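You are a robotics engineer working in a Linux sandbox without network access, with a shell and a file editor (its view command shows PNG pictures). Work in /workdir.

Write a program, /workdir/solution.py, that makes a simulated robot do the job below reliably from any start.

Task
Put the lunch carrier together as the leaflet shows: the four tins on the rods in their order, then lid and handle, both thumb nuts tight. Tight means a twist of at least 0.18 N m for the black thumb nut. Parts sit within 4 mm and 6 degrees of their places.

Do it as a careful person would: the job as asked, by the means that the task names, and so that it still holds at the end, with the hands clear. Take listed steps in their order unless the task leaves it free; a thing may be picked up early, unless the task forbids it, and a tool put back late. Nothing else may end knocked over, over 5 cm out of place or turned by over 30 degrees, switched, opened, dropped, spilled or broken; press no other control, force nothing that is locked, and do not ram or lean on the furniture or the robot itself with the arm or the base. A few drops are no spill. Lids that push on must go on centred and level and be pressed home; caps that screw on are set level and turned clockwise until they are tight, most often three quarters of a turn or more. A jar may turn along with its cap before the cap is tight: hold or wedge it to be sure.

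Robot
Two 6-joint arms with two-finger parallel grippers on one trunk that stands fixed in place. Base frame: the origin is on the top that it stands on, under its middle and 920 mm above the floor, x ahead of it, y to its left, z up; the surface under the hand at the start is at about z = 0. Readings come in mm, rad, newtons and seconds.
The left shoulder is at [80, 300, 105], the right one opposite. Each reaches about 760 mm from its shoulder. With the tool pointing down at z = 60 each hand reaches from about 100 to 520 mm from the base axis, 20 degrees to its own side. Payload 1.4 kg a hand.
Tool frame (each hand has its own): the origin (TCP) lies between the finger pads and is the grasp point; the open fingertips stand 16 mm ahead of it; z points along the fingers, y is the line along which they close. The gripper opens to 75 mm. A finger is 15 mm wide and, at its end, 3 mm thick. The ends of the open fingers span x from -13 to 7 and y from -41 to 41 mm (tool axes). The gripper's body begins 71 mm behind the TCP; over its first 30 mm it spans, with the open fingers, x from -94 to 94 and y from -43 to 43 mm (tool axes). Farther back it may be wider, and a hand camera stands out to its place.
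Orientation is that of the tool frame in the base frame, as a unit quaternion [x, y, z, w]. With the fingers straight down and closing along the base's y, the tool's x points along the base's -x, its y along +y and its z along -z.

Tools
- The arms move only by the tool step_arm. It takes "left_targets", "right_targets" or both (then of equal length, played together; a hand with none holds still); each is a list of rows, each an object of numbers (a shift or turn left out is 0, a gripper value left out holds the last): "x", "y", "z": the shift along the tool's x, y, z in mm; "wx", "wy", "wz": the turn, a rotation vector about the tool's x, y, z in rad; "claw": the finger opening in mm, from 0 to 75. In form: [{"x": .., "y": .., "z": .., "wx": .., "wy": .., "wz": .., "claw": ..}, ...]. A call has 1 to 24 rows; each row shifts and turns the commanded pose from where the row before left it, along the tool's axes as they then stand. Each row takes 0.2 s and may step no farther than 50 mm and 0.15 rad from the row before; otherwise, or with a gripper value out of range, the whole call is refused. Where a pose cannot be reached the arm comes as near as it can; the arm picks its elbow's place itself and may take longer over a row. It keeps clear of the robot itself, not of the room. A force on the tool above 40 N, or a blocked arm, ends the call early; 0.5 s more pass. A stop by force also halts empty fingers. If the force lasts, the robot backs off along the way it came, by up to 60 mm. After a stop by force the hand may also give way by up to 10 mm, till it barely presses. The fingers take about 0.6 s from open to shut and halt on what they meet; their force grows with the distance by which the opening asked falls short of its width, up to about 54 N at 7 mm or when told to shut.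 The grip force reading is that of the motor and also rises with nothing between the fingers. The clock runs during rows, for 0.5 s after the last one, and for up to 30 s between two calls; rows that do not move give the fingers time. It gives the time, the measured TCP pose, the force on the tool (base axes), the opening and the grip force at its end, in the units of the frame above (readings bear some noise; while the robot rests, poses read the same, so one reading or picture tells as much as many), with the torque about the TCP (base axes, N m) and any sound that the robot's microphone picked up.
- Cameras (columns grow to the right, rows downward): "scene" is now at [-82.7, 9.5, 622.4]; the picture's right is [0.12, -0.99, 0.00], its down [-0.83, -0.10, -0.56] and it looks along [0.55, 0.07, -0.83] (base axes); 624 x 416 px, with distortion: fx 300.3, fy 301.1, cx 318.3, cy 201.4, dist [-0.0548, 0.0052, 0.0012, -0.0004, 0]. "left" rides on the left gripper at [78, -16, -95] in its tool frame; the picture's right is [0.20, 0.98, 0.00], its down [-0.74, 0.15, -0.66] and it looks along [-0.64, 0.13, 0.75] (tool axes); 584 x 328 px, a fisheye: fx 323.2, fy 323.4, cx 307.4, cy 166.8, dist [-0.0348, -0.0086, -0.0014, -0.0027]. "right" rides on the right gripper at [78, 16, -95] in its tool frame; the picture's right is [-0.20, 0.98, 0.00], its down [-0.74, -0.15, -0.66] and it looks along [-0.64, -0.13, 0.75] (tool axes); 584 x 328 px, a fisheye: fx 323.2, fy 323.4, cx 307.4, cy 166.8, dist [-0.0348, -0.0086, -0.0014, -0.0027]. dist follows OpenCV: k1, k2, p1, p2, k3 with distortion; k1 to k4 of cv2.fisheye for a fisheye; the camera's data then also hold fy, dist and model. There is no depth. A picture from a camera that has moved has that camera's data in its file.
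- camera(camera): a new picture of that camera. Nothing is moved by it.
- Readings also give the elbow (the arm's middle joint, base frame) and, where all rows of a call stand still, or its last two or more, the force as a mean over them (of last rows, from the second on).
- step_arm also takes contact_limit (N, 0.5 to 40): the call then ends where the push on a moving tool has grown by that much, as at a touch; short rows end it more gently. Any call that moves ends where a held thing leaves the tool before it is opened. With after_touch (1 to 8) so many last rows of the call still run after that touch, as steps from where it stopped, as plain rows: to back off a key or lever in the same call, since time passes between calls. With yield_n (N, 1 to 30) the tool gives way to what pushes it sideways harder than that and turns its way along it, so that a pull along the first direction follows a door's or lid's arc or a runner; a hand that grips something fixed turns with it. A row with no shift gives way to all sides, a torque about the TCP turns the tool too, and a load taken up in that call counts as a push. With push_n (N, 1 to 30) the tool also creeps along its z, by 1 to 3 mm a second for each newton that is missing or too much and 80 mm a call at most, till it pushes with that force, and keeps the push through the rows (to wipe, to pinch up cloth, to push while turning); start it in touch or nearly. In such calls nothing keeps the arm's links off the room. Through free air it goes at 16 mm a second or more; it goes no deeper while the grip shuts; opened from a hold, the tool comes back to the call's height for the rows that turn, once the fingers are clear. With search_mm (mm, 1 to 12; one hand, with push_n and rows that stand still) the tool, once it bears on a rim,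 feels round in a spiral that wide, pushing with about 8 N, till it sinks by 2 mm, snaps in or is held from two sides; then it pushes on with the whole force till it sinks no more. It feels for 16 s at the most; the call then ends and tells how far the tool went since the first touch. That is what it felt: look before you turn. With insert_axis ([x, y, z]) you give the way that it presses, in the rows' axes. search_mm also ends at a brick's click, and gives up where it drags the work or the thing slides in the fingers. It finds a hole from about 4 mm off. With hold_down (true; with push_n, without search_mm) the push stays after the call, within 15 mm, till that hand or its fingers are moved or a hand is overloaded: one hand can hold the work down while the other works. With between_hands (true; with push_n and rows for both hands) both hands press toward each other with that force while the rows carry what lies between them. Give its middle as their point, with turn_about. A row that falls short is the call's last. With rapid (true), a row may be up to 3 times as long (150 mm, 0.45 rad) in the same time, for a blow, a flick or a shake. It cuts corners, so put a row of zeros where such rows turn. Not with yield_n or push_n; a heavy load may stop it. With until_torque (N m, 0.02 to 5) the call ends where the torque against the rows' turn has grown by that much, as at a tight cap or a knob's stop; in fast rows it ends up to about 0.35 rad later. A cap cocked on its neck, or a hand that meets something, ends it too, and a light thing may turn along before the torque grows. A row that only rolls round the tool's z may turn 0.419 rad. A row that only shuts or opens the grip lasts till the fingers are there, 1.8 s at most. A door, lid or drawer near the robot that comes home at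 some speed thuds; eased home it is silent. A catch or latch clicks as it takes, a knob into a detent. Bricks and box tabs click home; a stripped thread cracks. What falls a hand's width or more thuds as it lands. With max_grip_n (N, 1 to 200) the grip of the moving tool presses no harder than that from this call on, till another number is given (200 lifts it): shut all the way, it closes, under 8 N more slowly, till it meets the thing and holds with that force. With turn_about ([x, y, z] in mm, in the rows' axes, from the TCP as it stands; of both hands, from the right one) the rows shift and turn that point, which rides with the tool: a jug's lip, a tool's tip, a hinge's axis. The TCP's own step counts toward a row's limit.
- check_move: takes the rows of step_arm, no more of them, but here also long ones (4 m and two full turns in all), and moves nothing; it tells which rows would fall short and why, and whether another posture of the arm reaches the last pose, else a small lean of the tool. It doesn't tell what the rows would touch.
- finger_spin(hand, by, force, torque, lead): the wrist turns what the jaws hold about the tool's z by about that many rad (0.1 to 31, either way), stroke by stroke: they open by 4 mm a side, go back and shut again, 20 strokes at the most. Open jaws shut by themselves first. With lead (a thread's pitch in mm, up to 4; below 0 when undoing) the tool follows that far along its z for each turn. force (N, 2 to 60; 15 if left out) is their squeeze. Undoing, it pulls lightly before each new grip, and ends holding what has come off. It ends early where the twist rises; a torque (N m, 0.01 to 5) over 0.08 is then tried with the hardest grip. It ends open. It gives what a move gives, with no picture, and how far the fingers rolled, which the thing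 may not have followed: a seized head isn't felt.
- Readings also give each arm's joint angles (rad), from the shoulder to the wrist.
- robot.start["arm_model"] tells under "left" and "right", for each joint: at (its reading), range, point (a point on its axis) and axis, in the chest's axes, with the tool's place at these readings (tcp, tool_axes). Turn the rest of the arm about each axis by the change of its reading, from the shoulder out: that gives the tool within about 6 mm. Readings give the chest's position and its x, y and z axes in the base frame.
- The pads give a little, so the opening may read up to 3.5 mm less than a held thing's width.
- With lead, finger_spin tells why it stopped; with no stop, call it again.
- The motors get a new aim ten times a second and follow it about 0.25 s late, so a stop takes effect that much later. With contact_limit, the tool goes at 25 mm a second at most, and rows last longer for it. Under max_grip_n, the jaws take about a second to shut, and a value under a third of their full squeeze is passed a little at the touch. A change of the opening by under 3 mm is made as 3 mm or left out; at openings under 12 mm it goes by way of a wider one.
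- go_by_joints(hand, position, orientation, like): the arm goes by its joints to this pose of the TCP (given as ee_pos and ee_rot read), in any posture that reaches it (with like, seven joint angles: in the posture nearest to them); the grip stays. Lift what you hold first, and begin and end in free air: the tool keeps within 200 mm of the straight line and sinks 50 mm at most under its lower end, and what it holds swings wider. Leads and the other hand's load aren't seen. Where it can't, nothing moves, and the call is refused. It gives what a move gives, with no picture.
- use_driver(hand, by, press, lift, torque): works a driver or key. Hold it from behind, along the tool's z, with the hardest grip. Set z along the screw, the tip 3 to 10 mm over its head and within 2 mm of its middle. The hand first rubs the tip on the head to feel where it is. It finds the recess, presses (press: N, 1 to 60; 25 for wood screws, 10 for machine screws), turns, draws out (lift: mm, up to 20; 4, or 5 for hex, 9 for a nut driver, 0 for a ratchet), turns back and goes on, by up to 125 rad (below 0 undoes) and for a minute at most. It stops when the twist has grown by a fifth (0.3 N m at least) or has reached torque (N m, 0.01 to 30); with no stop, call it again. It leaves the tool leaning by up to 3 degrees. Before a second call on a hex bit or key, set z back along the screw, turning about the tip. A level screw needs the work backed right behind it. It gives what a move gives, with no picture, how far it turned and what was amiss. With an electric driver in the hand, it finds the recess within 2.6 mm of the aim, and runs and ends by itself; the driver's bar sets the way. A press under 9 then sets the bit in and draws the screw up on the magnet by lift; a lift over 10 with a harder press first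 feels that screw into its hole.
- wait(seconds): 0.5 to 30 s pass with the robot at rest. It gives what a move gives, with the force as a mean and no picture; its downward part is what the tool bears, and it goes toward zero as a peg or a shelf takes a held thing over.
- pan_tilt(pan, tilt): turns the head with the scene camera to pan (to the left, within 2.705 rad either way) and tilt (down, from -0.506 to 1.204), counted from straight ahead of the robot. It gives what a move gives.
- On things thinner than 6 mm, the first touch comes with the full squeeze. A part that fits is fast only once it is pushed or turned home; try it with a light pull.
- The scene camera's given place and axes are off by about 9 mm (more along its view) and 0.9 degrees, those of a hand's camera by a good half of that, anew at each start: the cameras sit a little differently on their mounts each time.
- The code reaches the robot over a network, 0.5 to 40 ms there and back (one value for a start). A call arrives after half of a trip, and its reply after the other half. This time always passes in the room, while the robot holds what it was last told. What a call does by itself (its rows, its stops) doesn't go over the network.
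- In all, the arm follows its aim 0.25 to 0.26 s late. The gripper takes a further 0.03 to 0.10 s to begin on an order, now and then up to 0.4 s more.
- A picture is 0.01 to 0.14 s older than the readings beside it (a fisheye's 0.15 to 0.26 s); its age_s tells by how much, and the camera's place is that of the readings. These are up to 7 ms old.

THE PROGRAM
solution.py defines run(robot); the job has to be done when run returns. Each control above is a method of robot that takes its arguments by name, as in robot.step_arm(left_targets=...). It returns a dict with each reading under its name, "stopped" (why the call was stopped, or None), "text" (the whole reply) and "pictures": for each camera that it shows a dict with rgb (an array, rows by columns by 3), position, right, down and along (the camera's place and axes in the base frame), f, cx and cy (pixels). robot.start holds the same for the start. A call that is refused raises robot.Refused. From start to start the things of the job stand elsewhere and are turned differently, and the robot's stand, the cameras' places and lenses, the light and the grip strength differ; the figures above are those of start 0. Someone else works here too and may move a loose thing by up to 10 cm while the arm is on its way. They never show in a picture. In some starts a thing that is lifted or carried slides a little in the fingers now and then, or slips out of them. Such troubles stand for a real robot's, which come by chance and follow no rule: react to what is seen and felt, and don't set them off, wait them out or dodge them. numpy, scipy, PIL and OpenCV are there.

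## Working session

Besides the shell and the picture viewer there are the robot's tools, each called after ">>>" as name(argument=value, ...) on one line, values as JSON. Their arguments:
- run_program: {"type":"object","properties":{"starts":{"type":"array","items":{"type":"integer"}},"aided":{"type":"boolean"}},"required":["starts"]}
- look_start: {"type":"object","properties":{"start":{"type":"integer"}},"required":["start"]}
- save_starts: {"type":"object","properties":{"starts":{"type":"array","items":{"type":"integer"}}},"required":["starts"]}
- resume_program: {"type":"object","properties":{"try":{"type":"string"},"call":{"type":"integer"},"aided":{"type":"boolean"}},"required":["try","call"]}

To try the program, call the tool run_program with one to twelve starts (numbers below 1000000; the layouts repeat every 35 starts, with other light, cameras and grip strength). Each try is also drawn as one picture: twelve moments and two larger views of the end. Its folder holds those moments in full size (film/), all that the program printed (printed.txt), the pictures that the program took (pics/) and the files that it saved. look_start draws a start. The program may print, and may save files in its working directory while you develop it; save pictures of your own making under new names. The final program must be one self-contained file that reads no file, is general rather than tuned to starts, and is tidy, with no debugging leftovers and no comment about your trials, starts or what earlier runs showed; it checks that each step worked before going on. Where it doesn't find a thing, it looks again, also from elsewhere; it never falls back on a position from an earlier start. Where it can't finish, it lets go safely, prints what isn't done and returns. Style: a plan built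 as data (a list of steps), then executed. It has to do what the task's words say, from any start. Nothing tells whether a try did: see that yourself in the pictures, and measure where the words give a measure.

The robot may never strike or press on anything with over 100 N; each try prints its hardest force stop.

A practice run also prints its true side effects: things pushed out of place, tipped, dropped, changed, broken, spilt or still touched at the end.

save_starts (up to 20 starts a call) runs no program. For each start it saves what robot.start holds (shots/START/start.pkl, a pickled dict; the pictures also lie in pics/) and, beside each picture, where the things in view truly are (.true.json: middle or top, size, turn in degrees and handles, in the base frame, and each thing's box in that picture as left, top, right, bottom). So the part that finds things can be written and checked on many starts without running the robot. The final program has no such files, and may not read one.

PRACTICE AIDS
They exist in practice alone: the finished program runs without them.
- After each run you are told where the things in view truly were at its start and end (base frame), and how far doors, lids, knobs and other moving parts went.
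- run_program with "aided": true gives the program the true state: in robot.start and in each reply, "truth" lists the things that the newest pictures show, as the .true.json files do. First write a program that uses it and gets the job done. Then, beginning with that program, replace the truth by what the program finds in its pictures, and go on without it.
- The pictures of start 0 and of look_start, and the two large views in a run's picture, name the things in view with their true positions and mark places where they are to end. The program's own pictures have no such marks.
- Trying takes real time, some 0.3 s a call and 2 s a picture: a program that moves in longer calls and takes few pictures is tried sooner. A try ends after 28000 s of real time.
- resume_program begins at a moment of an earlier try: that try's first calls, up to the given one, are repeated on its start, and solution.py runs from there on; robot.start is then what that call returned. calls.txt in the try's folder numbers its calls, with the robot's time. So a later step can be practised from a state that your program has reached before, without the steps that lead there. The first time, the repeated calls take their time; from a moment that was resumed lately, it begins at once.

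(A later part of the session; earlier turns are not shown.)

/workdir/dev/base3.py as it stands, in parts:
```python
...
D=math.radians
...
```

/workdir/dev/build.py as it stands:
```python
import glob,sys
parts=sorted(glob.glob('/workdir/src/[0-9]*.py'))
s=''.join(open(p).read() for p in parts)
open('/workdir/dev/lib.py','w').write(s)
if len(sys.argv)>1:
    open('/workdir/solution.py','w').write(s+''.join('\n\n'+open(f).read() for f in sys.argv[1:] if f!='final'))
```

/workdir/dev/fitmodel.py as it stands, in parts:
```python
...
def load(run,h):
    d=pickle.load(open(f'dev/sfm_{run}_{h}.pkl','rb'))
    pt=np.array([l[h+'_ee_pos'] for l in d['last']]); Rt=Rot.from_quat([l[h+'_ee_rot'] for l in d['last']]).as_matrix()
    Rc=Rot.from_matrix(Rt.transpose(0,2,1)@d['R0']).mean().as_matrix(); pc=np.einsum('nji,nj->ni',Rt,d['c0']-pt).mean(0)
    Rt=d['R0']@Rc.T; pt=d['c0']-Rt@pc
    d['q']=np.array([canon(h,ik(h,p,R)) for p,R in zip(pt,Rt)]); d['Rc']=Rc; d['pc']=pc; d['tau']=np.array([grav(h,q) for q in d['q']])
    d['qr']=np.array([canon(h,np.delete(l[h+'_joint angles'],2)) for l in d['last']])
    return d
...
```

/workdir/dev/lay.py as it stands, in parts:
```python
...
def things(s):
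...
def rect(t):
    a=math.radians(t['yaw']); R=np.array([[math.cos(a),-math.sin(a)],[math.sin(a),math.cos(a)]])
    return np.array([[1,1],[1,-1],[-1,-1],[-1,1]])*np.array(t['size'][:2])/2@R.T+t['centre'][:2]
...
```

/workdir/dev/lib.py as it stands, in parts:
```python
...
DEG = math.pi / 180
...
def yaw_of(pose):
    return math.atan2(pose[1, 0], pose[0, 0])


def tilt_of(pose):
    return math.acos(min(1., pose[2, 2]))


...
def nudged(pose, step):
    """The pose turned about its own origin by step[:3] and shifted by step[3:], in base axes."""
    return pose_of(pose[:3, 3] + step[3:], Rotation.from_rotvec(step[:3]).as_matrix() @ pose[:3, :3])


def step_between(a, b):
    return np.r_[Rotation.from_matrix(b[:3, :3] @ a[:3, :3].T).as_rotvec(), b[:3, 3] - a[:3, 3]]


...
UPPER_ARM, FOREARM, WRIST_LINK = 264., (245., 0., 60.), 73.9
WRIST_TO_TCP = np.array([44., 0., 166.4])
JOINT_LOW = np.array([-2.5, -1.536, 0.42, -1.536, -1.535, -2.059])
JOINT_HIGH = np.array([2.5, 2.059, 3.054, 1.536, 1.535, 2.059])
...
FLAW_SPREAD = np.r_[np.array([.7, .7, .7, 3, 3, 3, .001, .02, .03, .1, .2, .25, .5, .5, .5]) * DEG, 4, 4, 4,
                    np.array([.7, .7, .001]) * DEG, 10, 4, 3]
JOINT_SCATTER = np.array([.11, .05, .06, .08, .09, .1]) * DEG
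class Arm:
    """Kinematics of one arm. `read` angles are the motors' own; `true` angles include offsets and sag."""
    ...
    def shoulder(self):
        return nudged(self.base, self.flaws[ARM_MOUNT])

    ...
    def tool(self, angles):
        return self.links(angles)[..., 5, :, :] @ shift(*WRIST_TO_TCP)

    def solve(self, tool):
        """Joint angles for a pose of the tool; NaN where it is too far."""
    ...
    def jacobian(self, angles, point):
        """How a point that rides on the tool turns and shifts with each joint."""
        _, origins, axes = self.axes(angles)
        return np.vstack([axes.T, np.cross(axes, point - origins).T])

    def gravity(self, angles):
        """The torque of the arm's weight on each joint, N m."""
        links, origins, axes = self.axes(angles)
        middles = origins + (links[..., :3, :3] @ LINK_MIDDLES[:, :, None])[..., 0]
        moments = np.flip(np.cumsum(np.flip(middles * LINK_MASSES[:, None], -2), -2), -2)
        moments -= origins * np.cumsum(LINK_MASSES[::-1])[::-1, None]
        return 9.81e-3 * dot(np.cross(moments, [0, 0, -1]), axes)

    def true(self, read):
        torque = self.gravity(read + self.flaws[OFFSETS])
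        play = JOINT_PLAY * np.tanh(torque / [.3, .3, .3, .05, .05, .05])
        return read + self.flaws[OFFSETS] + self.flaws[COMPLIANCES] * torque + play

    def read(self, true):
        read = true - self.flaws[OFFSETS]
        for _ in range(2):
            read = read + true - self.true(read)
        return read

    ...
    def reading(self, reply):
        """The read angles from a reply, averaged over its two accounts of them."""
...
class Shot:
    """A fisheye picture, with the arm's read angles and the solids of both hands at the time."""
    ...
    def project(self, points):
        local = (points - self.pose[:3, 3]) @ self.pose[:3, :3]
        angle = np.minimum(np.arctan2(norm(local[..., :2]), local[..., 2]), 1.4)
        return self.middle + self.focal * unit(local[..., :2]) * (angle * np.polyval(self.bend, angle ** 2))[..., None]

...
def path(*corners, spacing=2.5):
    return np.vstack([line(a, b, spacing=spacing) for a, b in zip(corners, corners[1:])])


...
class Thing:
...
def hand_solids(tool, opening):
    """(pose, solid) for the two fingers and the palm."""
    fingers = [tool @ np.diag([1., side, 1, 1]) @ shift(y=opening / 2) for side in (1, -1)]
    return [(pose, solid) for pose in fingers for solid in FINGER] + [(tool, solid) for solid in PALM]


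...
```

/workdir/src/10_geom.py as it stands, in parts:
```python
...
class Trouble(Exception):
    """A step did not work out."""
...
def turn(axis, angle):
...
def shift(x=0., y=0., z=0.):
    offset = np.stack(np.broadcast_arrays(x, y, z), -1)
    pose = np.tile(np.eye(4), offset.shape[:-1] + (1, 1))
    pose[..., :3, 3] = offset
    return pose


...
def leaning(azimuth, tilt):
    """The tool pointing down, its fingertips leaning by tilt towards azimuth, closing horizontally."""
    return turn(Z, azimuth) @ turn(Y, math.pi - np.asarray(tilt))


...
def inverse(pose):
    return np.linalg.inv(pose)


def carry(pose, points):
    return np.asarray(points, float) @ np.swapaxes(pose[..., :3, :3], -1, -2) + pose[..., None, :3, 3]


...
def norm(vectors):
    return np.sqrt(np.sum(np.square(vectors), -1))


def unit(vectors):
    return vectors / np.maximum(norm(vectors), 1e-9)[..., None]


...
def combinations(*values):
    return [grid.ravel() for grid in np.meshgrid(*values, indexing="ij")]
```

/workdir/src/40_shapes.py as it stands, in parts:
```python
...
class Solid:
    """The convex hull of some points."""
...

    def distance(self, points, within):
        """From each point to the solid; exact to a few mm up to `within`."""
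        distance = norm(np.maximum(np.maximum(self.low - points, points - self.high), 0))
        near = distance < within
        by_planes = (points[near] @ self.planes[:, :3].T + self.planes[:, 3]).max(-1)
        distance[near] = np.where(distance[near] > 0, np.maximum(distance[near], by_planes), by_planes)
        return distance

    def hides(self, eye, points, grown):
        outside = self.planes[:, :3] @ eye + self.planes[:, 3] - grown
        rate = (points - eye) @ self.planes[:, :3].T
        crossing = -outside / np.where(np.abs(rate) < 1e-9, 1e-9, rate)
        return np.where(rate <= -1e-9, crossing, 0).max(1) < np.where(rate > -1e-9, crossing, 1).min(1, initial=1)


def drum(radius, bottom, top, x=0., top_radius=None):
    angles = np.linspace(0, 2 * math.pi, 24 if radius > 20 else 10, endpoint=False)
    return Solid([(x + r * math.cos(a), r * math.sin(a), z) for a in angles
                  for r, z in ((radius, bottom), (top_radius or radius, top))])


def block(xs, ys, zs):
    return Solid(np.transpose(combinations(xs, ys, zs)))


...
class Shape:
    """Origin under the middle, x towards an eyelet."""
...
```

```bash
cd /workdir && python3 - <<'EOF'
import sys; sys.path.insert(0,'dev')
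from lay import *
import collections
N=collections.defaultdict(list)
for s in range(35):
    T=things(s)
    for k,t in T.items():
        if k.split()[-1] not in ('tin','frame','lid','handle','tray') and 'nut' not in k: N[k].append((s,t))
for k,v in N.items():
    print(k,len(v))
    for s,t in v[:35 if 'leaf' in k else 2]:
        r=rect(t) if 'size' in t else None
        print('  ',s,t['centre'],t.get('size'),t.get('yaw'),t.get('tilt'), None if r is None else r[np.argsort(r[:,0])[:2]].round().tolist())
print({s:[k for k in ('blue bean tin','white rice tin','red stew tin','green salad tin','lunch carrier lid','carrying handle','black thumb nut0','black thumb nut1','food tin tray','carrier parts tray') if k not in things(s)] for s in range(35)})
print(things(0)['lunch carrier lid'],things(0)['blue bean tin'],things(0)['black thumb nut0'],things(0)['carrying handle'])
EOF
cat runs/008_start3/calls.txt | head -20; sed -n 1,12p runs/008_start3/printed.txt
```

```text
leaflet 35
   0 [735.0, -133.0, 133.0] [420.0, 193.0, 265.0] -80.0 0 [[603.0, 57.0], [676.0, -357.0]]
   1 [731.0, -48.0, 133.0] [420.0, 193.0, 265.0] -105.0 0 [[583.0, -226.0], [692.0, 180.0]]
   2 [710.0, -154.0, 133.0] [420.0, 193.0, 265.0] -90.0 0 [[614.0, -364.0], [614.0, 56.0]]
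   3 [736.0, -169.0, 133.0] [420.0, 193.0, 265.0] -85.0 0 [[622.0, 32.0], [658.0, -387.0]]
   4 [673.0, -239.0, 133.0] [420.0, 193.0, 265.0] -90.0 0 [[576.0, -449.0], [576.0, -29.0]]
   5 [780.0, -171.0, 133.0] [420.0, 193.0, 265.0] -92.0 0 [[676.0, -378.0], [691.0, 42.0]]
   6 [721.0, -118.0, 133.0] [420.0, 193.0, 265.0] -102.0 0 [[583.0, -303.0], [670.0, 107.0]]
   7 [702.0, -7.0, 133.0] [420.0, 193.0, 265.0] -83.0 0 [[581.0, 190.0], [632.0, -227.0]]
   8 [651.0, -118.0, 133.0] [420.0, 193.0, 265.0] -97.0 0 [[530.0, -315.0], [581.0, 102.0]]
   9 [688.0, -169.0, 133.0] [420.0, 193.0, 265.0] -87.0 0 [[581.0, 36.0], [603.0, -384.0]]
   10 [694.0, -92.0, 133.0] [420.0, 193.0, 265.0] -88.0 0 [[590.0, 115.0], [605.0, -305.0]]
   11 [673.0, -115.0, 133.0] [420.0, 193.0, 265.0] -90.0 0 [[576.0, -325.0], [576.0, 95.0]]
   12 [741.0, -237.0, 133.0] [420.0, 193.0, 265.0] -81.0 0 [[613.0, -45.0], [679.0, -460.0]]
   13 [698.0, -251.0, 133.0] [420.0, 193.0, 265.0] -88.0 0 [[594.0, -44.0], [609.0, -464.0]]
   14 [756.0, -180.0, 133.0] [420.0, 193.0, 265.0] -88.0 0 [[652.0, 27.0], [667.0, -393.0]]
   15 [697.0, -137.0, 133.0] [420.0, 193.0, 265.0] -91.0 0 [[597.0, -345.0], [604.0, 75.0]]
   16 [690.0, -140.0, 133.0] [420.0, 193.0, 265.0] -88.0 0 [[586.0, 67.0], [601.0, -353.0]]
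   17 [692.0, -212.0, 133.0] [420.0, 193.0, 265.0] -82.0 0 [[567.0, -17.0], [626.0, -433.0]]
   18 [737.0, -227.0, 133.0] [420.0, 193.0, 265.0] -96.0 0 [[619.0, -426.0], [663.0, -8.0]]
   19 [693.0, -1.0, 133.0] [420.0, 193.0, 265.0] -87.0 0 [[586.0, 204.0], [608.0, -216.0]]
   20 [685.0, -81.0, 133.0] [420.0, 193.0, 265.0] -96.0 0 [[567.0, -280.0], [611.0, 138.0]]
   21 [728.0, -189.0, 133.0] [420.0, 193.0, 265.0] -93.0 0 [[621.0, -394.0], [643.0, 26.0]]
   22 [663.0, -263.0, 133.0] [420.0, 193.0, 265.0] -104.0 0 [[519.0, -443.0], [620.0, -36.0]]
   23 [761.0, -228.0, 133.0] [420.0, 193.0, 265.0] -90.0 0 [[664.0, -438.0], [664.0, -18.0]]
   24 [705.0, -236.0, 133.0] [420.0, 193.0, 265.0] -97.0 0 [[584.0, -433.0], [635.0, -16.0]]
   25 [771.0, -60.0, 133.0] [420.0, 193.0, 265.0] -92.0 0 [[667.0, -267.0], [682.0, 153.0]]
   26 [711.0, -253.0, 133.0] [420.0, 193.0, 265.0] -89.0 0 [[611.0, -45.0], [618.0, -465.0]]
   27 [686.0, -217.0, 133.0] [420.0, 193.0, 265.0] -89.0 0 [[586.0, -9.0], [593.0, -429.0]]
   28 [745.0, -130.0, 133.0] [420.0, 193.0, 265.0] -86.0 0 [[634.0, 73.0], [663.0, -346.0]]
   29 [751.0, -125.0, 133.0] [420.0, 193.0, 265.0] -93.0 0 [[644.0, -330.0], [666.0, 90.0]]
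   30 [765.0, -177.0, 133.0] [420.0, 193.0, 265.0] -94.0 0 [[654.0, -380.0], [683.0, 39.0]]
   31 [686.0, -85.0, 133.0] [420.0, 193.0, 265.0] -92.0 0 [[582.0, -292.0], [597.0, 128.0]]
   32 [746.0, -209.0, 133.0] [420.0, 193.0, 265.0] -94.0 0 [[635.0, -412.0], [664.0, 7.0]]
   33 [709.0, -167.0, 133.0] [420.0, 193.0, 265.0] -90.0 0 [[612.0, -377.0], [612.0, 43.0]]
   34 [744.0, 15.0, 133.0] [420.0, 193.0, 265.0] -95.0 0 [[630.0, -186.0], [666.0, 233.0]]
red tape gun 3
   8 [244.0, -701.0, 29.0] [307.0, 125.0, 58.0] 10.0 0 [[82.0, -666.0], [104.0, -789.0]]
   19 [244.0, -701.0, 29.0] [307.0, 125.0, 58.0] 10.0 0 [[82.0, -666.0], [104.0, -789.0]]
{0: [], 1: [], 2: [], 3: [], 4: [], 5: [], 6: [], 7: [], 8: [], 9: [], 10: [], 11: [], 12: [], 13: [], 14: [], 15: [], 16: [], 17: [], 18: [], 19: [], 20: [], 21: [], 22: [], 23: [], 24: [], 25: [], 26: [], 27: [], 28: [], 29: [], 30: [], 31: [], 32: [], 33: [], 34: []}
{'name': 'lunch carrier lid', 'centre': [448.0, -184.0, 20.0], 'size': [178.0, 124.0, 31.0], 'yaw': -89.0, 'tilt': 0, 'foot_top_z': [4.0, 35.0], 'box': [374, 155, 440, 192]} {'name': 'blue bean tin', 'centre': [428.0, 570.0, 30.0], 'size': [178.0, 122.0, 52.0], 'yaw': -90.0, 'tilt': 0, 'foot_top_z': [4.0, 56.0], 'box': [121, 125, 163, 169]} {'name': 'black thumb nut', 'centre': [298.0, -1.0, 13.0], 'size': [27.0, 27.0, 18.0], 'yaw': 88.0, 'tilt': 0, 'foot_top_z': [4.0, 22.0], 'box': [329, 206, 341, 217]} {'name': 'carrying handle', 'centre': [438.0, -18.0, 36.0], 'size': [184.0, 24.0, 63.0], 'yaw': -2.0, 'tilt': 0, 'foot_top_z': [4.0, 67.0], 'box': [337, 142, 354, 199]}
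1 0.9 s step_arm
2 1.9 s step_arm
3 4.8 s step_arm
4 7.1 s step_arm
5 9.0 s step_arm
6 9.1 s camera
7 11.4 s step_arm
8 11.4 s camera
9 13.7 s step_arm
10 13.7 s camera
11 15.9 s step_arm
12 15.9 s camera
13 15.9 s camera
14 19.6 s step_arm
15 19.6 s camera
16 19.7 s camera
17 22.0 s step_arm
18 22.0 s camera
19 23.9 s step_arm
20 25.9 s step_arm
left to [382.26 303.53 156.1 ] err [-4.46 -0.93 -1.2 ] [-0.68  1.15 -1.07] F [4.1, 0.7, 2.2] None t 0.9
     open 74.9 grip 0.1 T [-0.06, 0.07, -0.04] []
right to [ 388.6  -293.87  153.75] err [-4.9  -1.93 -0.75] [-0.35  1.44 -0.65] F [5.2, 0.4, 2.9] None t 1.9
     open 74.9 grip 0.1 T [-0.05, 0.07, -0.02] []
right to [ 257.24 -107.25  173.35] err [-0.34 -3.85  0.15] [-0.73  0.89 -1.15] F [4.3, 1.7, 3.9] None t 4.8
     open 0.0 grip 39.3 T [-0.15, 0.04, -0.05] []
left to [247.5  206.94 127.97] err [ 9.1  10.56  1.43] [1.45 4.55 4.2 ] F [0.3, 0.7, 3.1] None t 7.1
     open 49.9 grip 0.1 T [0.04, 0.09, 0.12] ["left hand out of reach, approached as far as the arm can: row 9 (row 9: the arm would meet the robot's body; short by 15.0 mm and 0.087 rad)"]
left to [301.85  99.14  78.9 ] err [13.65 15.26 -5.3 ] [2.02 3.38 3.4 ] F [0.7, 0.9, 3.8] None t 9.0
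     open 49.9 grip 0.0 T [0.13, 0.02, 0.01] []
left to [329.51  57.99  69.77] err [11.89 16.51 -8.67] [1.91 3.85 2.58] F [-3.7, 4.2, 0.1] None t 11.4
     open 49.9 grip 0.1 T [0.03, 0.09, -0.1] []
```

```bash
cd /workdir && cat > src/70_room.py <<'EOF'


# ---------------------------------------------------------------- room to move

def row_of_balls(start, end, radius):
    count = 1 + math.ceil(norm(np.subtract(end, start)) / (1.3 * radius))
    return np.c_[np.linspace(start, end, count), np.full(count, radius)]


# Balls (x, y, z, radius) that fill a finger and the rest of the hand (tool axes), and the links (their own axes).
FINGER_BALLS = np.vstack([row_of_balls((back, y, z), (front, y, z), radius) for z, back, front, y, radius in (
    (13, -3, 3, 1.5, 3.5), (6, -9, 2, 3, 5), (-3, -16, 1, 5, 6.5), (-14, -24, 0, 8, 9), (-28, -34, -3, 12, 13),
    (-46, -60, -9, 19, 20))])
HAND_BALLS = np.vstack([row_of_balls((-78, y, -72), (-6, y, -72), 21) for y in (-33, 0, 33)]
                       + [row_of_balls((-44, 0, -110), (-44, 0, -180), 34),
                          row_of_balls((30, 0, -100), (85, 0, -100), 27)])
LINK_BALLS = {1: row_of_balls((0, 0, 0), (0, 0, UPPER_ARM), 55), 2: row_of_balls((40, 0, 50), FOREARM, 48),
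              4: row_of_balls((-40, 0, 0), (-70, 0, 0), 38)}
FIXTURES = [Thing(name, Shape(np.zeros((0, 7)), np.zeros((0, 7)), solids, 0), place) for name, solids, place in (
    ("head's post", [drum(25, 0, 700), drum(48, 0, 12)], shift(-30)),
    ("left base", [drum(62, 0, 150), block((-45, 45), (-105, 105), (0, 8))], shift(60, 300)),
    ("right base", [drum(62, 0, 150), block((-45, 45), (-105, 105), (0, 8))], shift(60, -300)),
    ("back of the table", [Solid([(x, y, z) for x, z in ((550, 0), (615, 280), (900, 280), (900, 0)) for y in (-900, 250)]),
                           block((635, 900), (250, 900), (0, 280))], shift()))]
UNSEEN = Thing("things not seen yet", Shape(np.zeros((0, 7)), np.zeros((0, 7)), [block((170, 700), (-900, 900), (0, 240))], 0),
               shift())
PLENTY = 40.


def balls_of(arm, angles, opening):
    """Middles and radii of the balls that fill the arm, the hand's first."""
    fingers = FINGER_BALLS + [0, opening / 2, 0, 0]
    hand, links = np.vstack([fingers, fingers * [1, -1, 1, 1], HAND_BALLS]), arm.links(angles)
    middles = [carry(links[..., 5, :, :] @ shift(*WRIST_TO_TCP), hand[:, :3])]
    middles += [carry(links[..., link, :, :], balls[:, :3]) for link, balls in LINK_BALLS.items()]
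    return np.concatenate(middles, -2), np.concatenate([hand[:, 3]] + [balls[:, 3] for balls in LINK_BALLS.values()])


def gaps_to(things, middles, radii):
    """For each set of balls its gap to each thing, up to PLENTY."""
    gaps = np.full((len(middles), len(things)), PLENTY)
    for k, thing in enumerate(things):
        local = carry(inverse(thing.pose), middles)
        top = max(solid.high[2] for solid in thing.shape.solids)
        near = (local[..., 2] - radii < top + PLENTY) & (norm(local[..., :2]) - radii < thing.shape.radius + PLENTY)
        (sets, balls), local = np.nonzero(near), local[near]
        for solid in thing.shape.solids:
            np.minimum.at(gaps[:, k], sets, solid.distance(local, radii[balls] + PLENTY) - radii[balls])
    return gaps


def gap_between(middles, radii, others, other_radii):
    return (norm(middles[..., :, None, :] - others[..., None, :, :]) - radii[:, None] - other_radii).min((-1, -2))


@dataclass
class Room:
    """What one arm has to keep clear of, with this opening and this load (points in the tool's axes)."""
    arm: Arm
    opening: float
    things: list
    load: np.ndarray = field(default_factory=lambda: np.zeros((0, 3)))
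    other_arm: tuple = None

    def gaps(self, angles):
        middles, radii = balls_of(self.arm, angles, self.opening)
        hand = 2 * len(FINGER_BALLS) + len(HAND_BALLS)
        upper_arm = slice(hand, hand + len(LINK_BALLS[1]))
        coarse = slice(2 * len(FINGER_BALLS), hand)
        gaps = [gap_between(middles[:, coarse], radii[coarse], middles[:, upper_arm], radii[upper_arm])]
        middles = np.concatenate([middles, carry(self.arm.tool(angles), self.load)], 1)
        radii = np.r_[radii, np.full(len(self.load), 3.)]
        if self.other_arm:
            gaps.append(gap_between(middles[:, ::2], radii[::2] + 12, *self.other_arm))
        moving = np.delete(np.arange(len(radii)), range(hand, hand + 2))
        middles, radii = middles[:, moving], radii[moving]
        gaps.append((middles[..., 2] - radii).min(1))
        return np.minimum(np.c_[np.transpose(gaps), gaps_to(self.things + FIXTURES, middles, radii)], PLENTY)

    def cost(self, tools, least=2.):
        """For poses of the tool (..., steps, 4, 4): how cramped the worst step is; infinite if one won't do."""
        angles = self.arm.solve(tools)
        room = self.arm.room(angles).min(-1) / DEG
        cost, fine = np.full(room.shape, np.inf), room > 2.5
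        if fine.any():
            gaps = self.gaps(angles[fine].reshape(-1, 6)).reshape(fine.sum(), angles.shape[-2], -1).min(1)
            cramped = np.sum(np.maximum(25 - gaps, 0) ** 2, 1) + 4 * np.maximum(10 - room[fine], 0) ** 2
            cost[fine] = np.where(gaps.min(1) > least, cramped, np.inf)
        return cost

    def between(self, start, goal):
        """Joint angles along the way; a load keeps its tilt."""
        count = 2 + int(np.abs(goal - start) @ [45, 40, 30, 25, 18, 10])
        angles = np.linspace(start, goal, count)
        if len(self.load):
            tools = self.arm.tool(angles)
            upright_ = Rotation.from_matrix(tools[:, :3, :3]).inv().apply([0, 0, 1])
            wanted = unit(np.linspace(upright_[0], upright_[-1], count))
            tools[:, :3, :3] = tools[:, :3, :3] @ Rotation.from_rotvec(np.cross(wanted, upright_)).as_matrix()
            angles = self.arm.solve(tools)
        return angles

    def route(self, start, goal, chance):
        """A clear way between two sets of joint angles: straight, or by up to two stops drawn at random."""
        ends = self.arm.tool(np.array([start, goal]))
        end_gaps, end_room = self.gaps(np.array([start, goal])), self.arm.room(np.array([start, goal]))

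        def clear(way, margin):
            if self.arm.room(way).min() < min(DEG, end_room.min() - 0.2 * DEG):
                return False
            travelled = norm(self.arm.tool(way)[:, None, :3, 3] - ends[:, :3, 3])
            needed = (end_gaps - 2 + 0.15 * travelled[..., None]).min(1)
            return (self.gaps(way) >= np.minimum(margin, needed)).all()

        for margin, count in ((22, 150), (14, 300), (9, 600)):
            if clear(self.between(start, goal), margin):
                return self.between(start, goal)
            stops = self.stops(start, goal, count, chance)
            stops = stops[self.gaps(stops).min(1) > margin + 3]
            stops = stops[np.argsort(norm(stops - start) + norm(stops - goal))][:count // 3]
            firsts, lasts = [], []
            for stop in stops:
                leaves, arrives = clear(self.between(start, stop), margin), clear(self.between(stop, goal), margin)
                pairs = [(stop, stop)] * (leaves and arrives)
                pairs += [(stop, last) for last in lasts[:5] if leaves] + [(first, stop) for first in firsts[:5] if arrives]
                for first, last in pairs:
                    if clear(self.between(first, last), margin):
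                        return np.vstack([self.between(*leg) for leg in ((start, first), (first, last), (last, goal))])
                firsts, lasts = firsts + [stop] * leaves, lasts + [stop] * arrives
        raise Trouble("no clear way for the %s arm" % self.arm.name)

    def stops(self, start, goal, count, chance):
        share = np.clip(chance.uniform(-0.4, 1.4, (8 * count, 1)), 0, 1)
        tools = self.arm.tool(start + share * (goal - start))
        places = tools[:, :3, 3] + chance.normal([0, 0, 70], [80, 80, 70], (len(tools), 3)) * chance.random((len(tools), 1))
        if len(self.load):
            nearest = self.arm.tool(np.where(share < 0.5, start, goal))
            tools = turn(Z, chance.normal(0, 0.8, len(tools))) @ nearest
        else:
            tools = tools @ turn(Y, chance.normal(-0.2, 0.25, len(tools)))
        tools[:, :3, 3] = places
        angles = self.arm.solve(tools)
        return angles[self.arm.room(angles) > 2 * DEG][:count]
EOF
sed -i 's/upright_/ups/g' src/70_room.py
python3 - <<'EOF'
import re
p='/workdir/src/40_shapes.py'; s=open(p).read()
s=s.replace("""    def distance(self, points, within):
        \"\"\"From each point to the solid; exact to a few mm up to `within`.\"\"\"""","""    def distance(self, points, within):
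        \"\"\"From each point to the solid; right to a few mm up to `within`.\"\"\"""")
open(p,'w').write(s)
EOF
python3 dev/build.py
cat > dev/survey_opt.py <<'EOF'
from dv import *
L=pickle.load(open('runs/005_start3/log.pkl','rb')); rng=np.random.default_rng(1)
arm=Arm('right'); l=[l for l in L if l['cam']=='right'][0]
shot=Shot(arm,arm.reading(l),[],l['pictures']['right']) if 0 else Shot(arm,arm.reading(l['last']),[],l['pictures']['right'])
Q=rng.uniform(np.array([-70,-60,30,10,-60,-112])*DEG,np.array([75,50,150,82,60,112])*DEG,(150000,6))
T=arm.tool(Q); C=T@arm.mount
k=(T[:,2,3]>265)&(T[:,2,3]<400)&(C[:,2,2]<-.55)&(C[:,2,3]<430)&(T[:,1,3]<0)&(T[:,0,3]>120)&(T[:,0,3]<520)&(T[:,1,3]>-620); Q=Q[k]; print(len(Q))
room=Room(arm,20,[UNSEEN]); g=np.concatenate([room.gaps(q).min(1) for q in np.array_split(Q,20)]); Q=Q[g>22]; print(len(Q))
x,y=combinations(np.arange(150,601,30.),np.arange(-720,301,30.)); P=np.c_[x,y,0*x+20]
W=np.where(y>0,.6,1)*np.where(y<-480,.8,1)
V=[];D=[]
for q in Q:
    t=arm.tool(q); shot.pose=t@arm.mount; uv=shot.project(P); ok=(uv>15).all(1)&(uv<[569,313]).all(1)
    for pose,solid in hand_solids(t,20):
        loc=carry(inverse(pose),np.vstack([shot.pose[:3,3],P])); ok&=~solid.hides(loc[0],loc[1:],4)
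    d=shot.pose[:3,3]-P; V.append(ok*np.minimum((380/norm(d))**2,1.1)*np.sqrt(np.maximum(unit(d)[:,2],0))); D.append(unit(d))
V=np.array(V); D=np.array(D)
def info(q):
    c=(arm.tool(q)@arm.mount); J=arm.jacobian(q,c[:3,3]); t=arm.tool(q)[:3,:3]
    bs=np.eye(6); bs[3:,:3]=np.cross(np.eye(3),(c-arm.base)[:3,3]).T
    M=np.c_[J,J*arm.gravity(q),np.kron(np.eye(2),t),bs]; Cn=(J*JOINT_SCATTER**2)@J.T+np.diag(np.r_[[.05*DEG]*3,[.4]*3]**2)
    return M.T@np.linalg.solve(Cn,M),M
I=np.array([info(q)[0] for q in Q])
ref=arm.solve(np.array([shift(60+r*math.cos(a),-300+r*math.sin(a),z)@leaning(a+b,35*DEG) for r,a,b,z in ((330,0,0,50),(420,.4,.5,50),(330,.3,-.5,260),(250,-.2,-.7,40),(400,.6,0,230))]))
Ms=[info(q)[1] for q in ref]
G=np.zeros((24,24)); 
# errors of the tool at working poses
for q in ref:
    t=arm.tool(q); J=arm.jacobian(q,t[:3,3]); bs=np.eye(6); bs[3:,:3]=np.cross(np.eye(3),(t-arm.base)[:3,3]).T
    M=np.c_[J,J*arm.gravity(q),np.zeros((6,6)),bs]*np.r_[[100]*3,[1]*3][:,None]; G+=M.T@M/len(ref)
def val(S,Vs,Is):
    cov=(W*(1-np.exp(-Vs/1.6))).sum(-1)/W.sum(); err=np.sqrt(np.einsum('...ij,ji->...',np.linalg.inv(Is+np.diag(FLAW_SPREAD**-2)),G))
    return cov-.06*err,cov,err
N=14; S=list(rng.choice(len(Q),N))
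for it in range(3):
    for i in range(N):
        o=S[:i]+S[i+1:]; v,c,e=val(None,V[o].sum(0)+V,I[o].sum(0)+I)
        Cp=(arm.tool(Q)@arm.mount)[:,:3,3]; v=v-.02*np.exp(-(norm(Cp[:,None]-Cp[o])/60)**2).sum(1)
        S[i]=int(v.argmax())
    print(c[S[-1]],e[S[-1]])
R=Q[S]; d=np.abs(R[:,None]-R)@[45,40,30,25,18,10]
best=None
for tr in range(300):
    o=list(rng.permutation(N)); imp=True
    f=lambda o:d[o[:-1],o[1:]].sum()+np.abs(R[o[0]]-np.array([0,0,75,72,0,0])*DEG)@[45,40,30,25,18,10]
    if tr>12: break
    while imp:
        imp=False
        for i in range(N):
            for j in range(i+2,N+1):
                n=o[:i]+o[i:j][::-1]+o[j:]
                if f(n)<f(o)-1e-9: o=n; imp=True
    if best is None or f(o)<f(best): best=o
R=R[best]; print(np.round(R/DEG).astype(int).tolist())
for q in R: print((arm.tool(q))[:3,3],(arm.tool(q)@arm.mount)[:3,3],(arm.tool(q)@arm.mount)[:3,2])
print((V[S]>0).sum(0).reshape(16,-1)[::-1,::-1])
EOF
time python3 dev/survey_opt.py
```

```text
1220
271
0.7314953652314178 1.1878889535341366
0.730493256075485 1.1610483926985555
0.7305636188037377 1.1595541305286712
[[-19, -19, 91, 81, 30, 32], [-48, -16, 97, 65, 33, 110], [-62, 4, 78, 67, 23, 99], [-42, 9, 76, 40, 13, 107], [-27, -12, 101, 35, -3, 107], [-18, 2, 99, 14, 56, 94], [20, 6, 87, 36, 55, 92], [31, -1, 64, 78, 32, 51], [36, -2, 73, 81, -7, 90], [49, -1, 74, 77, 3, 90], [54, -13, 90, 73, 24, 39], [58, -17, 93, 71, -22, -110], [1, -21, 102, 77, -57, -66], [-40, -2, 82, 81, -27, -98]]
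[ 293.49 -272.29  285.75] [ 197.69 -239.04  357.04] [ 0.77 -0.28 -0.57]
[ 353.54 -440.27  310.13] [ 335.41 -412.55  429.58] [ 0.13 -0.23 -0.97]
[ 335.5  -592.94  283.57] [ 346.32 -546.2   397.87] [-0.11 -0.38 -0.92]
[ 478.73 -572.59  320.31] [ 461.4  -495.15  415.53] [ 0.12 -0.63 -0.77]
[ 444.06 -461.44  300.75] [ 431.21 -370.06  383.51] [ 0.09 -0.74 -0.67]
[ 492.04 -269.91  330.64] [ 388.81 -273.77  399.15] [ 0.83  0.01 -0.56]
[382.34 -10.12 326.06] [319.55 -67.98 415.92] [ 0.51  0.45 -0.73]
[266.53 -39.14 359.11] [174.16 -83.14 429.09] [ 0.76  0.34 -0.56]
[319.13 -81.15 287.49] [246.49 -24.74 370.6 ] [ 0.59 -0.47 -0.66]
[250.96  -1.25 294.36] [171.6   18.65 387.47] [ 0.64 -0.18 -0.74]
[140.36 -30.48 273.09] [  67.79 -101.87  343.82] [ 0.6   0.57 -0.56]
[ 299.64 -100.64  301.04] [ 304.56 -165.11  406.79] [-0.06  0.53 -0.85]
[ 252.53 -458.46  317.87] [ 170.32 -416.09  400.4 ] [ 0.67 -0.33 -0.66]
[ 225.49 -589.36  282.53] [ 174.03 -581.17  395.  ] [ 0.43 -0.05 -0.9 ]
[[5 5 4 4 3 2 1 1 1 1 2 2 2 2 2 3 3 2 2 2 1 2 3 1 1 2 4 4 3 3 3 3 3 3 4]
 [3 5 4 4 3 2 1 1 1 1 1 2 2 2 2 4 2 2 3 3 2 1 2 3 3 3 3 4 4 4 4 3 3 3 4]
 [3 4 3 3 3 3 3 2 2 2 2 3 3 2 3 2 2 4 4 4 3 2 2 3 3 3 3 3 3 4 4 4 4 4 4]
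 [3 4 3 3 3 3 3 3 3 2 2 3 4 5 4 4 6 6 4 5 6 5 4 3 3 3 3 3 3 3 3 4 3 3 4]
 [3 4 4 3 4 3 3 3 3 4 3 4 5 4 4 5 5 5 5 5 5 5 4 4 3 3 3 3 2 3 4 4 3 4 4]
 [3 3 4 3 4 4 4 3 3 4 5 5 4 4 5 5 5 5 5 5 6 7 5 5 5 5 4 3 3 3 3 2 3 4 4]
 [3 3 4 3 3 4 4 4 4 4 4 4 5 5 6 5 5 5 6 5 6 5 5 5 5 4 4 6 3 3 2 2 2 3 3]
 [2 2 4 4 3 3 4 4 4 4 4 4 4 5 5 5 5 4 6 6 6 4 5 5 4 4 4 5 5 3 2 2 2 3 3]
 [2 2 2 3 3 3 2 4 4 5 5 5 5 6 6 5 5 5 6 6 5 5 4 4 4 4 4 4 4 4 3 2 1 3 2]
 [2 2 2 2 1 1 2 3 5 4 4 5 6 7 7 6 6 5 5 5 4 4 5 3 4 4 5 4 4 3 3 2 1 3 2]
 [3 2 1 2 2 1 2 3 5 4 4 4 5 7 7 6 6 6 5 4 4 4 5 4 4 5 4 4 4 3 2 2 3 3 3]
 [2 2 2 2 2 2 2 2 4 4 4 4 5 7 7 7 6 5 4 5 4 4 4 4 5 4 3 3 3 3 2 2 3 3 3]
 [1 2 2 2 2 2 2 3 2 3 4 4 4 6 7 7 5 4 4 5 4 5 6 6 6 5 4 3 4 3 3 3 3 2 3]
 [1 2 2 2 2 2 2 3 2 2 3 4 4 4 6 5 5 4 4 4 4 5 5 5 5 5 5 5 4 3 3 3 2 2 3]
 [1 1 2 2 2 2 2 2 2 2 2 2 3 4 5 5 6 5 5 3 4 4 4 4 6 6 5 4 4 4 4 3 2 2 1]
 [1 1 1 2 2 2 2 2 2 1 2 2 2 4 4 4 4 4 5 4 5 4 4 4 4 4 4 3 3 3 3 2 1 1 1]]
real	0m1.763s
user	0m1.445s
sys	0m0.420s
```

```bash
cd /workdir && python3 - <<'EOF'
p='dev/survey_opt.py'; s=open(p).read()
a=s.index("Q=rng.uniform"); b=s.index("room=Room")
s=s[:a]+'''QQ=[]
for _ in range(25):
    Q=rng.uniform(np.array([-70,-50,40,10,-55,-110])*DEG,np.array([68,40,130,80,55,110])*DEG,(100000,6))
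    T=arm.tool(Q); C=T@arm.mount
    k=(T[:,2,3]>265)&(T[:,2,3]<400)&(C[:,2,2]<-.55)&(C[:,2,3]<430)&(T[:,1,3]<-20)&(T[:,0,3]>150)&(T[:,0,3]<510)&(T[:,1,3]>-600); QQ.append(Q[k])
Q=np.vstack(QQ); print(len(Q))
'''+s[b:]
s=s.replace("np.array_split(Q,20)","np.array_split(Q,100)")
open(p,'w').write(s)
EOF
time python3 dev/survey_opt.py
```

```text
25215
6833
0.7689630242740434 1.2329753104384078
0.7725705637007813 1.1827965863259455
0.7748351732778613 1.2115682657431976
[[37, 7, 64, 79, 16, 41], [55, -11, 83, 77, 16, 49], [57, -9, 95, 79, -51, -108], [-29, -2, 84, 74, -25, -105], [-31, 7, 67, 73, 16, 49], [-31, 4, 80, 68, 41, 108], [-56, 15, 65, 68, 28, 103], [-60, -1, 86, 79, 48, 100], [-57, -10, 86, 71, 25, 43], [-21, -18, 95, 79, 42, 47], [-8, -6, 87, 55, -16, 108], [2, 3, 81, 68, 34, 107], [19, 5, 89, 22, 32, 106], [26, -18, 110, 25, 38, 106]]
[294.4  -31.46 289.44] [197.25 -61.   360.53] [ 0.79  0.23 -0.56]
[154.97 -27.18 290.26] [ 69.71 -78.41 364.24] [ 0.7   0.41 -0.59]
[ 336.17 -156.86  309.95] [ 302.17 -164.41  428.92] [ 0.26  0.07 -0.96]
[ 302.87 -562.26  283.65] [ 245.8  -566.65  393.6 ] [ 0.47  0.05 -0.88]
[ 414.49 -425.37  284.81] [ 357.74 -342.45  357.39] [ 0.45 -0.68 -0.58]
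[ 447.93 -371.47  305.28] [ 426.8  -370.33  427.42] [ 0.16 -0.02 -0.99]
[ 399.59 -591.23  300.1 ] [ 395.73 -550.81  417.21] [ 0.01 -0.33 -0.94]
[ 344.55 -487.62  307.79] [ 322.93 -493.26  429.72] [ 0.16  0.04 -0.99]
[ 297.34 -487.97  284.55] [ 258.77 -394.2   355.85] [ 0.3  -0.77 -0.57]
[ 304.26 -249.94  298.16] [ 219.34 -231.46  386.54] [ 0.68 -0.17 -0.71]
[ 460.98 -364.5   293.86] [ 454.27 -269.57  373.28] [ 0.04 -0.77 -0.64]
[ 425.39 -160.22  296.95] [ 402.33 -156.72  418.69] [ 0.18 -0.05 -0.98]
[464.23 -29.95 342.15] [374.98 -49.89 425.82] [ 0.72  0.14 -0.68]
[315.01 -25.16 335.7 ] [237.09 -65.9  423.07] [ 0.63  0.31 -0.71]
[[4 4 4 4 5 3 3 4 3 3 3 3 3 3 3 4 4 4 3 3 2 3 4 4 4 4 5 5 5 4 5 6 6 6 5]
 [5 5 4 4 5 3 2 3 2 2 3 2 2 4 5 6 5 5 5 5 5 6 3 2 3 3 4 4 5 5 6 5 5 4 4]
 [4 5 5 5 5 4 4 4 3 3 4 4 5 6 5 5 5 5 5 5 5 6 6 6 5 4 5 5 5 4 5 5 5 4 4]
 [4 5 5 5 6 5 4 4 4 5 6 6 5 6 6 5 5 6 6 6 6 6 7 6 6 6 5 5 4 4 4 5 5 5 4]
 [3 5 5 5 6 6 4 4 5 6 6 6 4 4 5 6 6 6 7 7 6 6 6 7 6 8 6 5 4 4 4 5 4 5 4]
 [3 4 5 5 6 6 6 4 4 5 5 5 5 4 5 6 5 6 8 9 6 6 6 6 7 5 4 5 5 5 4 4 5 4 4]
 [3 3 2 4 6 6 5 5 5 5 5 6 6 6 5 6 5 5 7 8 7 6 6 5 3 5 5 4 4 5 5 4 4 4 2]
 [2 4 3 3 4 5 5 5 6 5 6 6 6 6 8 5 5 5 5 8 7 7 5 3 4 4 5 4 4 4 3 4 4 4 1]
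 [2 3 4 4 4 5 4 5 7 7 6 6 6 6 7 5 5 5 5 7 7 6 5 3 4 4 5 5 4 3 4 3 3 3 2]
 [2 2 3 4 4 4 5 6 6 6 7 6 6 6 6 6 5 5 5 7 6 5 4 3 4 4 4 4 5 4 3 3 3 3 2]
 [2 2 3 3 3 3 4 5 5 5 5 5 5 6 6 6 5 5 5 3 6 5 4 5 4 4 4 6 4 3 3 3 3 2 3]
 [2 2 2 2 2 2 3 5 5 5 5 5 5 5 5 6 5 5 4 3 4 4 4 5 5 5 5 4 3 3 3 3 3 2 2]
 [1 2 2 2 2 3 3 3 5 5 5 5 5 5 5 6 6 4 4 2 3 3 4 4 4 6 5 3 3 3 3 3 2 2 2]
 [0 1 1 2 3 3 3 3 4 5 5 5 5 5 5 5 6 4 3 2 3 3 4 4 6 4 3 3 3 3 3 3 2 2 2]
 [0 1 1 1 2 2 2 2 3 4 5 5 5 5 5 5 5 4 4 1 3 4 4 5 6 3 3 2 2 3 3 3 2 2 2]
 [0 0 1 2 2 2 2 2 2 3 3 4 5 5 5 5 5 5 3 2 4 4 4 5 5 3 3 2 2 2 3 2 2 2 2]]
real	0m18.113s
user	0m17.095s
sys	0m1.172s
```

```bash
cd /workdir && cat > src/80_cell.py <<'EOF'


# ---------------------------------------------------------------- moving and looking

STICKING = np.array([.25, .25, .25, .65, .65, .65]) * DEG    # how far a moving joint trails its aim
QUICK, LADEN, GENTLE = 32., 16., 5.                           # mm a row
NARROW = 20.


class Hand(Arm):
    """An arm with its latest readings, what it was last told, and what it holds."""

    def __init__(self, name, reply):
        super().__init__(name)
        self.hear(reply)
        self.aim = self.wanted = self.now
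        self.heading, self.lead = np.zeros(6), np.zeros(6)
        self.claw, self.held, self.grip, self.last_shot = self.opening, None, None, None

    def hear(self, reply):
        self.now, self.opening = self.reading(reply), reply[self.name + "_opening"]

    def where(self):
        return self.tool(self.true(self.now))

    def meant(self):
        return self.tool(self.true(self.wanted))

    def told(self, read):
        """The pose of the tool as the robot reckons it."""
        return self.base @ inverse(self.shoulder()) @ self.tool(read)

    def rows_along(self, reads, pace):
        """Rows for step_arm along these read angles, with a soft start and end, allowing for friction and load."""
        reads = np.vstack([self.wanted, reads])
        tools = self.tool(reads)
        turns = Rotation.from_matrix(tools[1:, :3, :3] @ tools[:-1, :3, :3].transpose(0, 2, 1)).magnitude()
        way = np.r_[0, np.cumsum(np.maximum(norm(np.diff(tools[:, :3, 3], axis=0)), 340 * turns) + 1e-9)]
        speeds = np.ones(math.ceil(way[-1] / pace + 0.9))
        speeds[[0, -1]] = 0.5
        rows = []
        for mark in way[-1] * np.cumsum(speeds) / speeds.sum():
            wanted = np.array([np.interp(mark, way, joint) for joint in reads.T])
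            self.heading = np.where(np.abs(wanted - self.wanted) > 0.04 * DEG, np.sign(wanted - self.wanted), self.heading)
            aim = np.clip(wanted + self.lead + STICKING * self.heading, JOINT_LOW, JOINT_HIGH)
            step = step_between(np.eye(4), inverse(self.told(self.aim)) @ self.told(aim))
            rows.append(dict(zip(("wx", "wy", "wz", "x", "y", "z"), step.tolist())))
            self.aim, self.wanted = aim, wanted
        return rows


class Cell:
    """The robot, and what is known of the things before it."""

    def __init__(self, robot):
        self.robot, self.chance = robot, np.random.default_rng(0)
        self.hands = [Hand(name, robot.start) for name in ("left", "right")]
        self.things = [UNSEEN]

    def other(self, hand):
        return self.hands[hand is self.hands[0]]

    def call(self, hand, rows, **options):
        reply = self.robot.step_arm(**{hand.name + "_targets": rows}, **options)
        for each in self.hands:
            each.hear(reply)
            if each.held:
                each.held.pose = each.where() @ inverse(each.grip)
        return reply

    def drive(self, hand, angles, pace, still=0, **options):
        """Follow these true angles; returns why the robot stopped early, if it did."""
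        rows = hand.rows_along(hand.read(angles), pace) + [{"x": 0.}] * still
        rows[0]["claw"] = float(hand.claw)
        for at in range(0, len(rows), 24):
            reply = self.call(hand, rows[at:at + 24], **options)
            stopped = reply["stopped"] or ("out of reach" if "out of reach" in reply["text"] else None)
            if stopped:
                hand.aim, hand.wanted, hand.heading = hand.now, hand.now - hand.lead, np.zeros(6)
                return stopped
        return None

    def slide(self, hand, goal, pace, **options):
        """Move the tool straight to a pose."""
        start = hand.meant()
        step = step_between(start, goal)
        count = 2 + int(norm(step * [25, 25, 25, .1, .1, .1]))
        angles = hand.solve(np.array([nudged(start, share * step) for share in np.linspace(0, 1, count)]))
        if hand.room(angles[1:]).min() < min(0, hand.room(angles[0])) - 0.3 * DEG:
            raise Trouble("the %s arm can't reach there" % hand.name)
        return self.drive(hand, angles, pace, **options)

    def room(self, hand, opening=None, without=(), alone=False):
        load = np.zeros((0, 3))
        if hand.held:
            load = carry(inverse(hand.grip), np.vstack([solid.points for solid in hand.held.shape.solids]))
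        other = self.other(hand)
        return Room(hand, hand.claw if opening is None else opening,
                    [thing for thing in self.things if thing is not hand.held and thing not in without], load,
                    None if alone else balls_of(other, other.true(other.now), other.opening))

    def travel(self, hand, goal, still=0):
        """Bring the arm to these true angles by a clear way."""
        room = self.room(hand, max(hand.claw, hand.opening))
        way = room.route(hand.true(hand.wanted), goal, self.chance)
        stopped = self.drive(hand, way, LADEN if hand.held else QUICK, still)
        if stopped:
            raise Trouble("the %s arm stopped on its way: %s" % (hand.name, stopped))

    def hand_solids(self):
        return [pair for hand in self.hands for pair in hand_solids(hand.where(), hand.opening)]

    def snap(self, hand):
        picture = self.robot.camera(camera=hand.name)["pictures"][hand.name]
        hand.last_shot = Shot(hand, hand.now, self.hand_solids(), picture)
        return hand.last_shot


# The right arm's joints, in degrees, for pictures of its half of the table from well above all that stands there.
SURVEY = np.array([
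    [-21, -18, 95, 79, 42, 47], [-8, -6, 87, 55, -16, 108], [2, 3, 81, 68, 34, 107], [19, 5, 89, 22, 32, 106],
    [26, -18, 110, 25, 38, 106], [37, 7, 64, 79, 16, 41], [55, -11, 83, 77, 16, 49], [57, -9, 95, 79, -51, -108],
    [-29, -2, 84, 74, -25, -105], [-31, 7, 67, 73, 16, 49], [-31, 4, 80, 68, 41, 108], [-56, 15, 65, 68, 28, 103],
    [-60, -1, 86, 79, 48, 100], [-57, -10, 86, 71, 25, 43]]) * DEG
PARKED = np.array([-50, -25, 88, 72, 0, 0]) * DEG


def mirrored(hand, angles):
    return hand.true(angles * [hand.side, 1, 1, 1, hand.side, hand.side])


def rise(cell):
    """Take both hands straight up out of whatever stands around them, leaning only as the wrists need."""
    for hand in cell.hands:
        x, y, z = hand.where()[:3, 3]
        outward = math.atan2(y - hand.base[1, 3], x - hand.base[0, 3])
        heights = np.linspace(z, 310, 20)[1:]
        tools = shift(x, y, heights) @ leaning(outward, np.interp(heights, [140, 180, 220, 310], [2, 9, 22, 42]) * DEG)
        stopped = cell.drive(hand, hand.solve(tools), LADEN)
        if stopped:
            raise Trouble("the %s hand could not rise: %s" % (hand.name, stopped))
        hand.claw = NARROW


def survey_shots(cell):
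    shots = []
    for hand in cell.hands:
        for angles in SURVEY:
            cell.travel(hand, mirrored(hand, angles), still=3)
            shots.append(cell.snap(hand))
        cell.travel(hand, mirrored(hand, PARKED))
    return shots
EOF
cat > dev/harness.py <<'EOF'
import pickle, time, traceback, os
np.set_printoptions(precision=2,suppress=True,linewidth=200)
def ps(T): return '(%.1f %.1f %.1f yaw %.2f tilt %.2f)'%(*T[:3,3],yaw_of(T)/DEG,tilt_of(T)/DEG)
class Rec:
    def __init__(s,robot,n=0): s.r=robot; s.start=robot.start; s.Refused=robot.Refused; s.n=n; s.log=[]; s.cell=None; s.truth={}; s.last=robot.start
    def __getattr__(s,name):
        if name.startswith('__'): raise AttributeError(name)
        def f(**kw):
            r=getattr(s.r,name)(**kw); s.n+=1
            for t in r.get('truth') or []: s.truth[t['name']]=t
            if 'left_ee_pos' in r: s.last=r
            st={h.name:(h.aim.copy(),h.wanted.copy(),h.heading.copy(),h.lead.copy(),h.held and h.held.name) for h in s.cell.hands} if s.cell else None
            s.log.append((s.n,name,{k:(len(v) if k.endswith('targets') else v) for k,v in kw.items()},{k:v for k,v in r.items() if k!='pictures'},st)); return r
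        return f
def extra(r): return [l for l in r['text'].split('\n') if not l.startswith(('left_','right_','chest','head','time','left joints','right joints'))]
EOF
cat > dev/e1.py <<'EOF'
def run(robot):
    print(__name__, os.getcwd(), os.path.exists('/workdir/dev/lib.py'))
    R=Rec(robot); cell=Cell(R); R.cell=cell; shots=[]
    try:
        rise(cell); shots=survey_shots(cell)
        for s in shots: s.kept_gradients=None
        h=cell.hands[0]
        print(R.check_move(left_targets=[{'x':0}]))
        print(R.check_move(left_targets=[{'z':-400}]))
        print(R.check_move(left_targets=[{'z':900}])['text'])
        print('aim',h.told(h.aim)[:3,3],'now',h.told(h.now)[:3,3])
        T=h.told(h.wanted); t0=R.last['time_s']
        r=R.go_by_joints(hand='left',position=T[:3,3].tolist(),orientation=Rotation.from_matrix(T[:3,:3]).as_quat().tolist()); h.hear(r); print(r['time_s']-t0,extra(r),(h.now-h.wanted)/DEG)
    except Exception: traceback.print_exc(file=__import__('sys').stdout)
    pickle.dump((R.log,[(s.arm.name,s.read,s.rgb,s.focal,s.middle,s.bend) for s in shots],R.truth),open('log.pkl','wb'))
    try: pickle.dump(cell.hands,open('t.pkl','wb')); print('pickled')
    except Exception as e: print(e)
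EOF
python3 dev/build.py dev/harness.py dev/e1.py && python3 - <<'EOF'
import sys; sys.path.insert(0,'dev')
from dv import *
class Fake:
    def __init__(s): s.start=pickle.load(open('shots/0/start.pkl','rb')); s.n=0
    def step_arm(s,**kw):
        rows=list(kw.values())[0]; s.n+=len(rows)
        assert max(norm(np.array([r.get(k,0) for k in 'xyz'])) for r in rows)<50 and max(norm(np.array([r.get('w'+k,0) for k in 'xyz'])) for r in rows)<.15
        return dict(s.start,stopped=None,text='')
R=Fake(); cell=Cell(R)
Hand.hear=lambda s,r:setattr(s,'now',s.wanted)
cell.snap=lambda h:print(R.n,end=' ')
t=time.time(); rise(cell); print([h.room(h.true(h.wanted))/DEG for h in cell.hands]); survey_shots(cell); print(time.time()-t, cell.hands[0].meant()[:3,3])
EOF
```

```text
[np.float64(12.800731500888656), np.float64(17.462828168191976)]Traceback (most recent call last):
  File "<stdin>", line 12, in <module>
  File "/workdir/dev/lib.py", line 991, in survey_shots
    cell.travel(hand, mirrored(hand, angles), still=3)
    ~~~~~~~~~~~^^^^^^^^^^^^^^^^^^^^^^^^^^^^^^^^^^^^^^^
  File "/workdir/dev/lib.py", line 947, in travel
    way = room.route(hand.true(hand.wanted), goal, self.chance)
  File "/workdir/dev/lib.py", line 823, in route
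    pairs = [(stop, stop)] * (leaves and arrives)
            ~~~~~~~~~~~~~~~^~~~~~~~~~~~~~~~~~~~~~
TypeError: can't multiply sequence by non-int of type 'numpy.bool'
```

```bash
cd /workdir && sed -i 's/return (self.gaps(way) >= np.minimum(margin, needed)).all()/return bool((self.gaps(way) >= np.minimum(margin, needed)).all())/' src/70_room.py && python3 dev/build.py dev/harness.py dev/e1.py && cat > dev/t8.py <<'EOF'
from dv import *
class Fake:
    def __init__(s,k): s.start=pickle.load(open(f'shots/{k}/start.pkl','rb')); s.n=0
    def step_arm(s,**kw):
        rows=list(kw.values())[0]; s.n+=len(rows)
        assert max(norm(np.array([r.get(k,0) for k in 'xyz'])) for r in rows)<50 and max(norm(np.array([r.get('w'+k,0) for k in 'xyz'])) for r in rows)<.15
        return dict(s.start,stopped=None,text='')
hear=Hand.hear
for k in (0,3,23):
    Hand.hear=hear; R=Fake(k); cell=Cell(R)
    Hand.hear=lambda s,r:setattr(s,'now',s.wanted)
    cell.snap=lambda h:print(R.n,end=' ')
    t=time.time(); rise(cell); print([h.room(h.true(h.wanted))/DEG for h in cell.hands]); survey_shots(cell); print(time.time()-t, cell.hands[0].meant()[:3,3])
EOF
python3 dev/t8.py
```

```text
[np.float64(12.800731500888656), np.float64(17.462828168191976)]
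55 73 88 100 109 126 135 175 195 230 247 259 269 287 318 336 352 365 374 391 400 441 461 497 514 526 535 553 2.21592116355896 [212.41 481.63 303.76]
[np.float64(17.463271896917885), np.float64(17.463931122609065)]
55 73 88 100 109 126 135 175 195 230 247 259 269 287 318 336 352 365 374 391 400 441 461 497 514 526 535 553 1.8486530780792236 [212.41 481.63 303.76]
[np.float64(17.46524533087768), np.float64(17.468873861503237)]
55 73 88 100 109 126 135 175 195 230 247 259 269 287 318 336 352 365 374 391 400 441 461 497 514 526 535 553 1.8310532569885254 [212.41 481.63 303.76]
```

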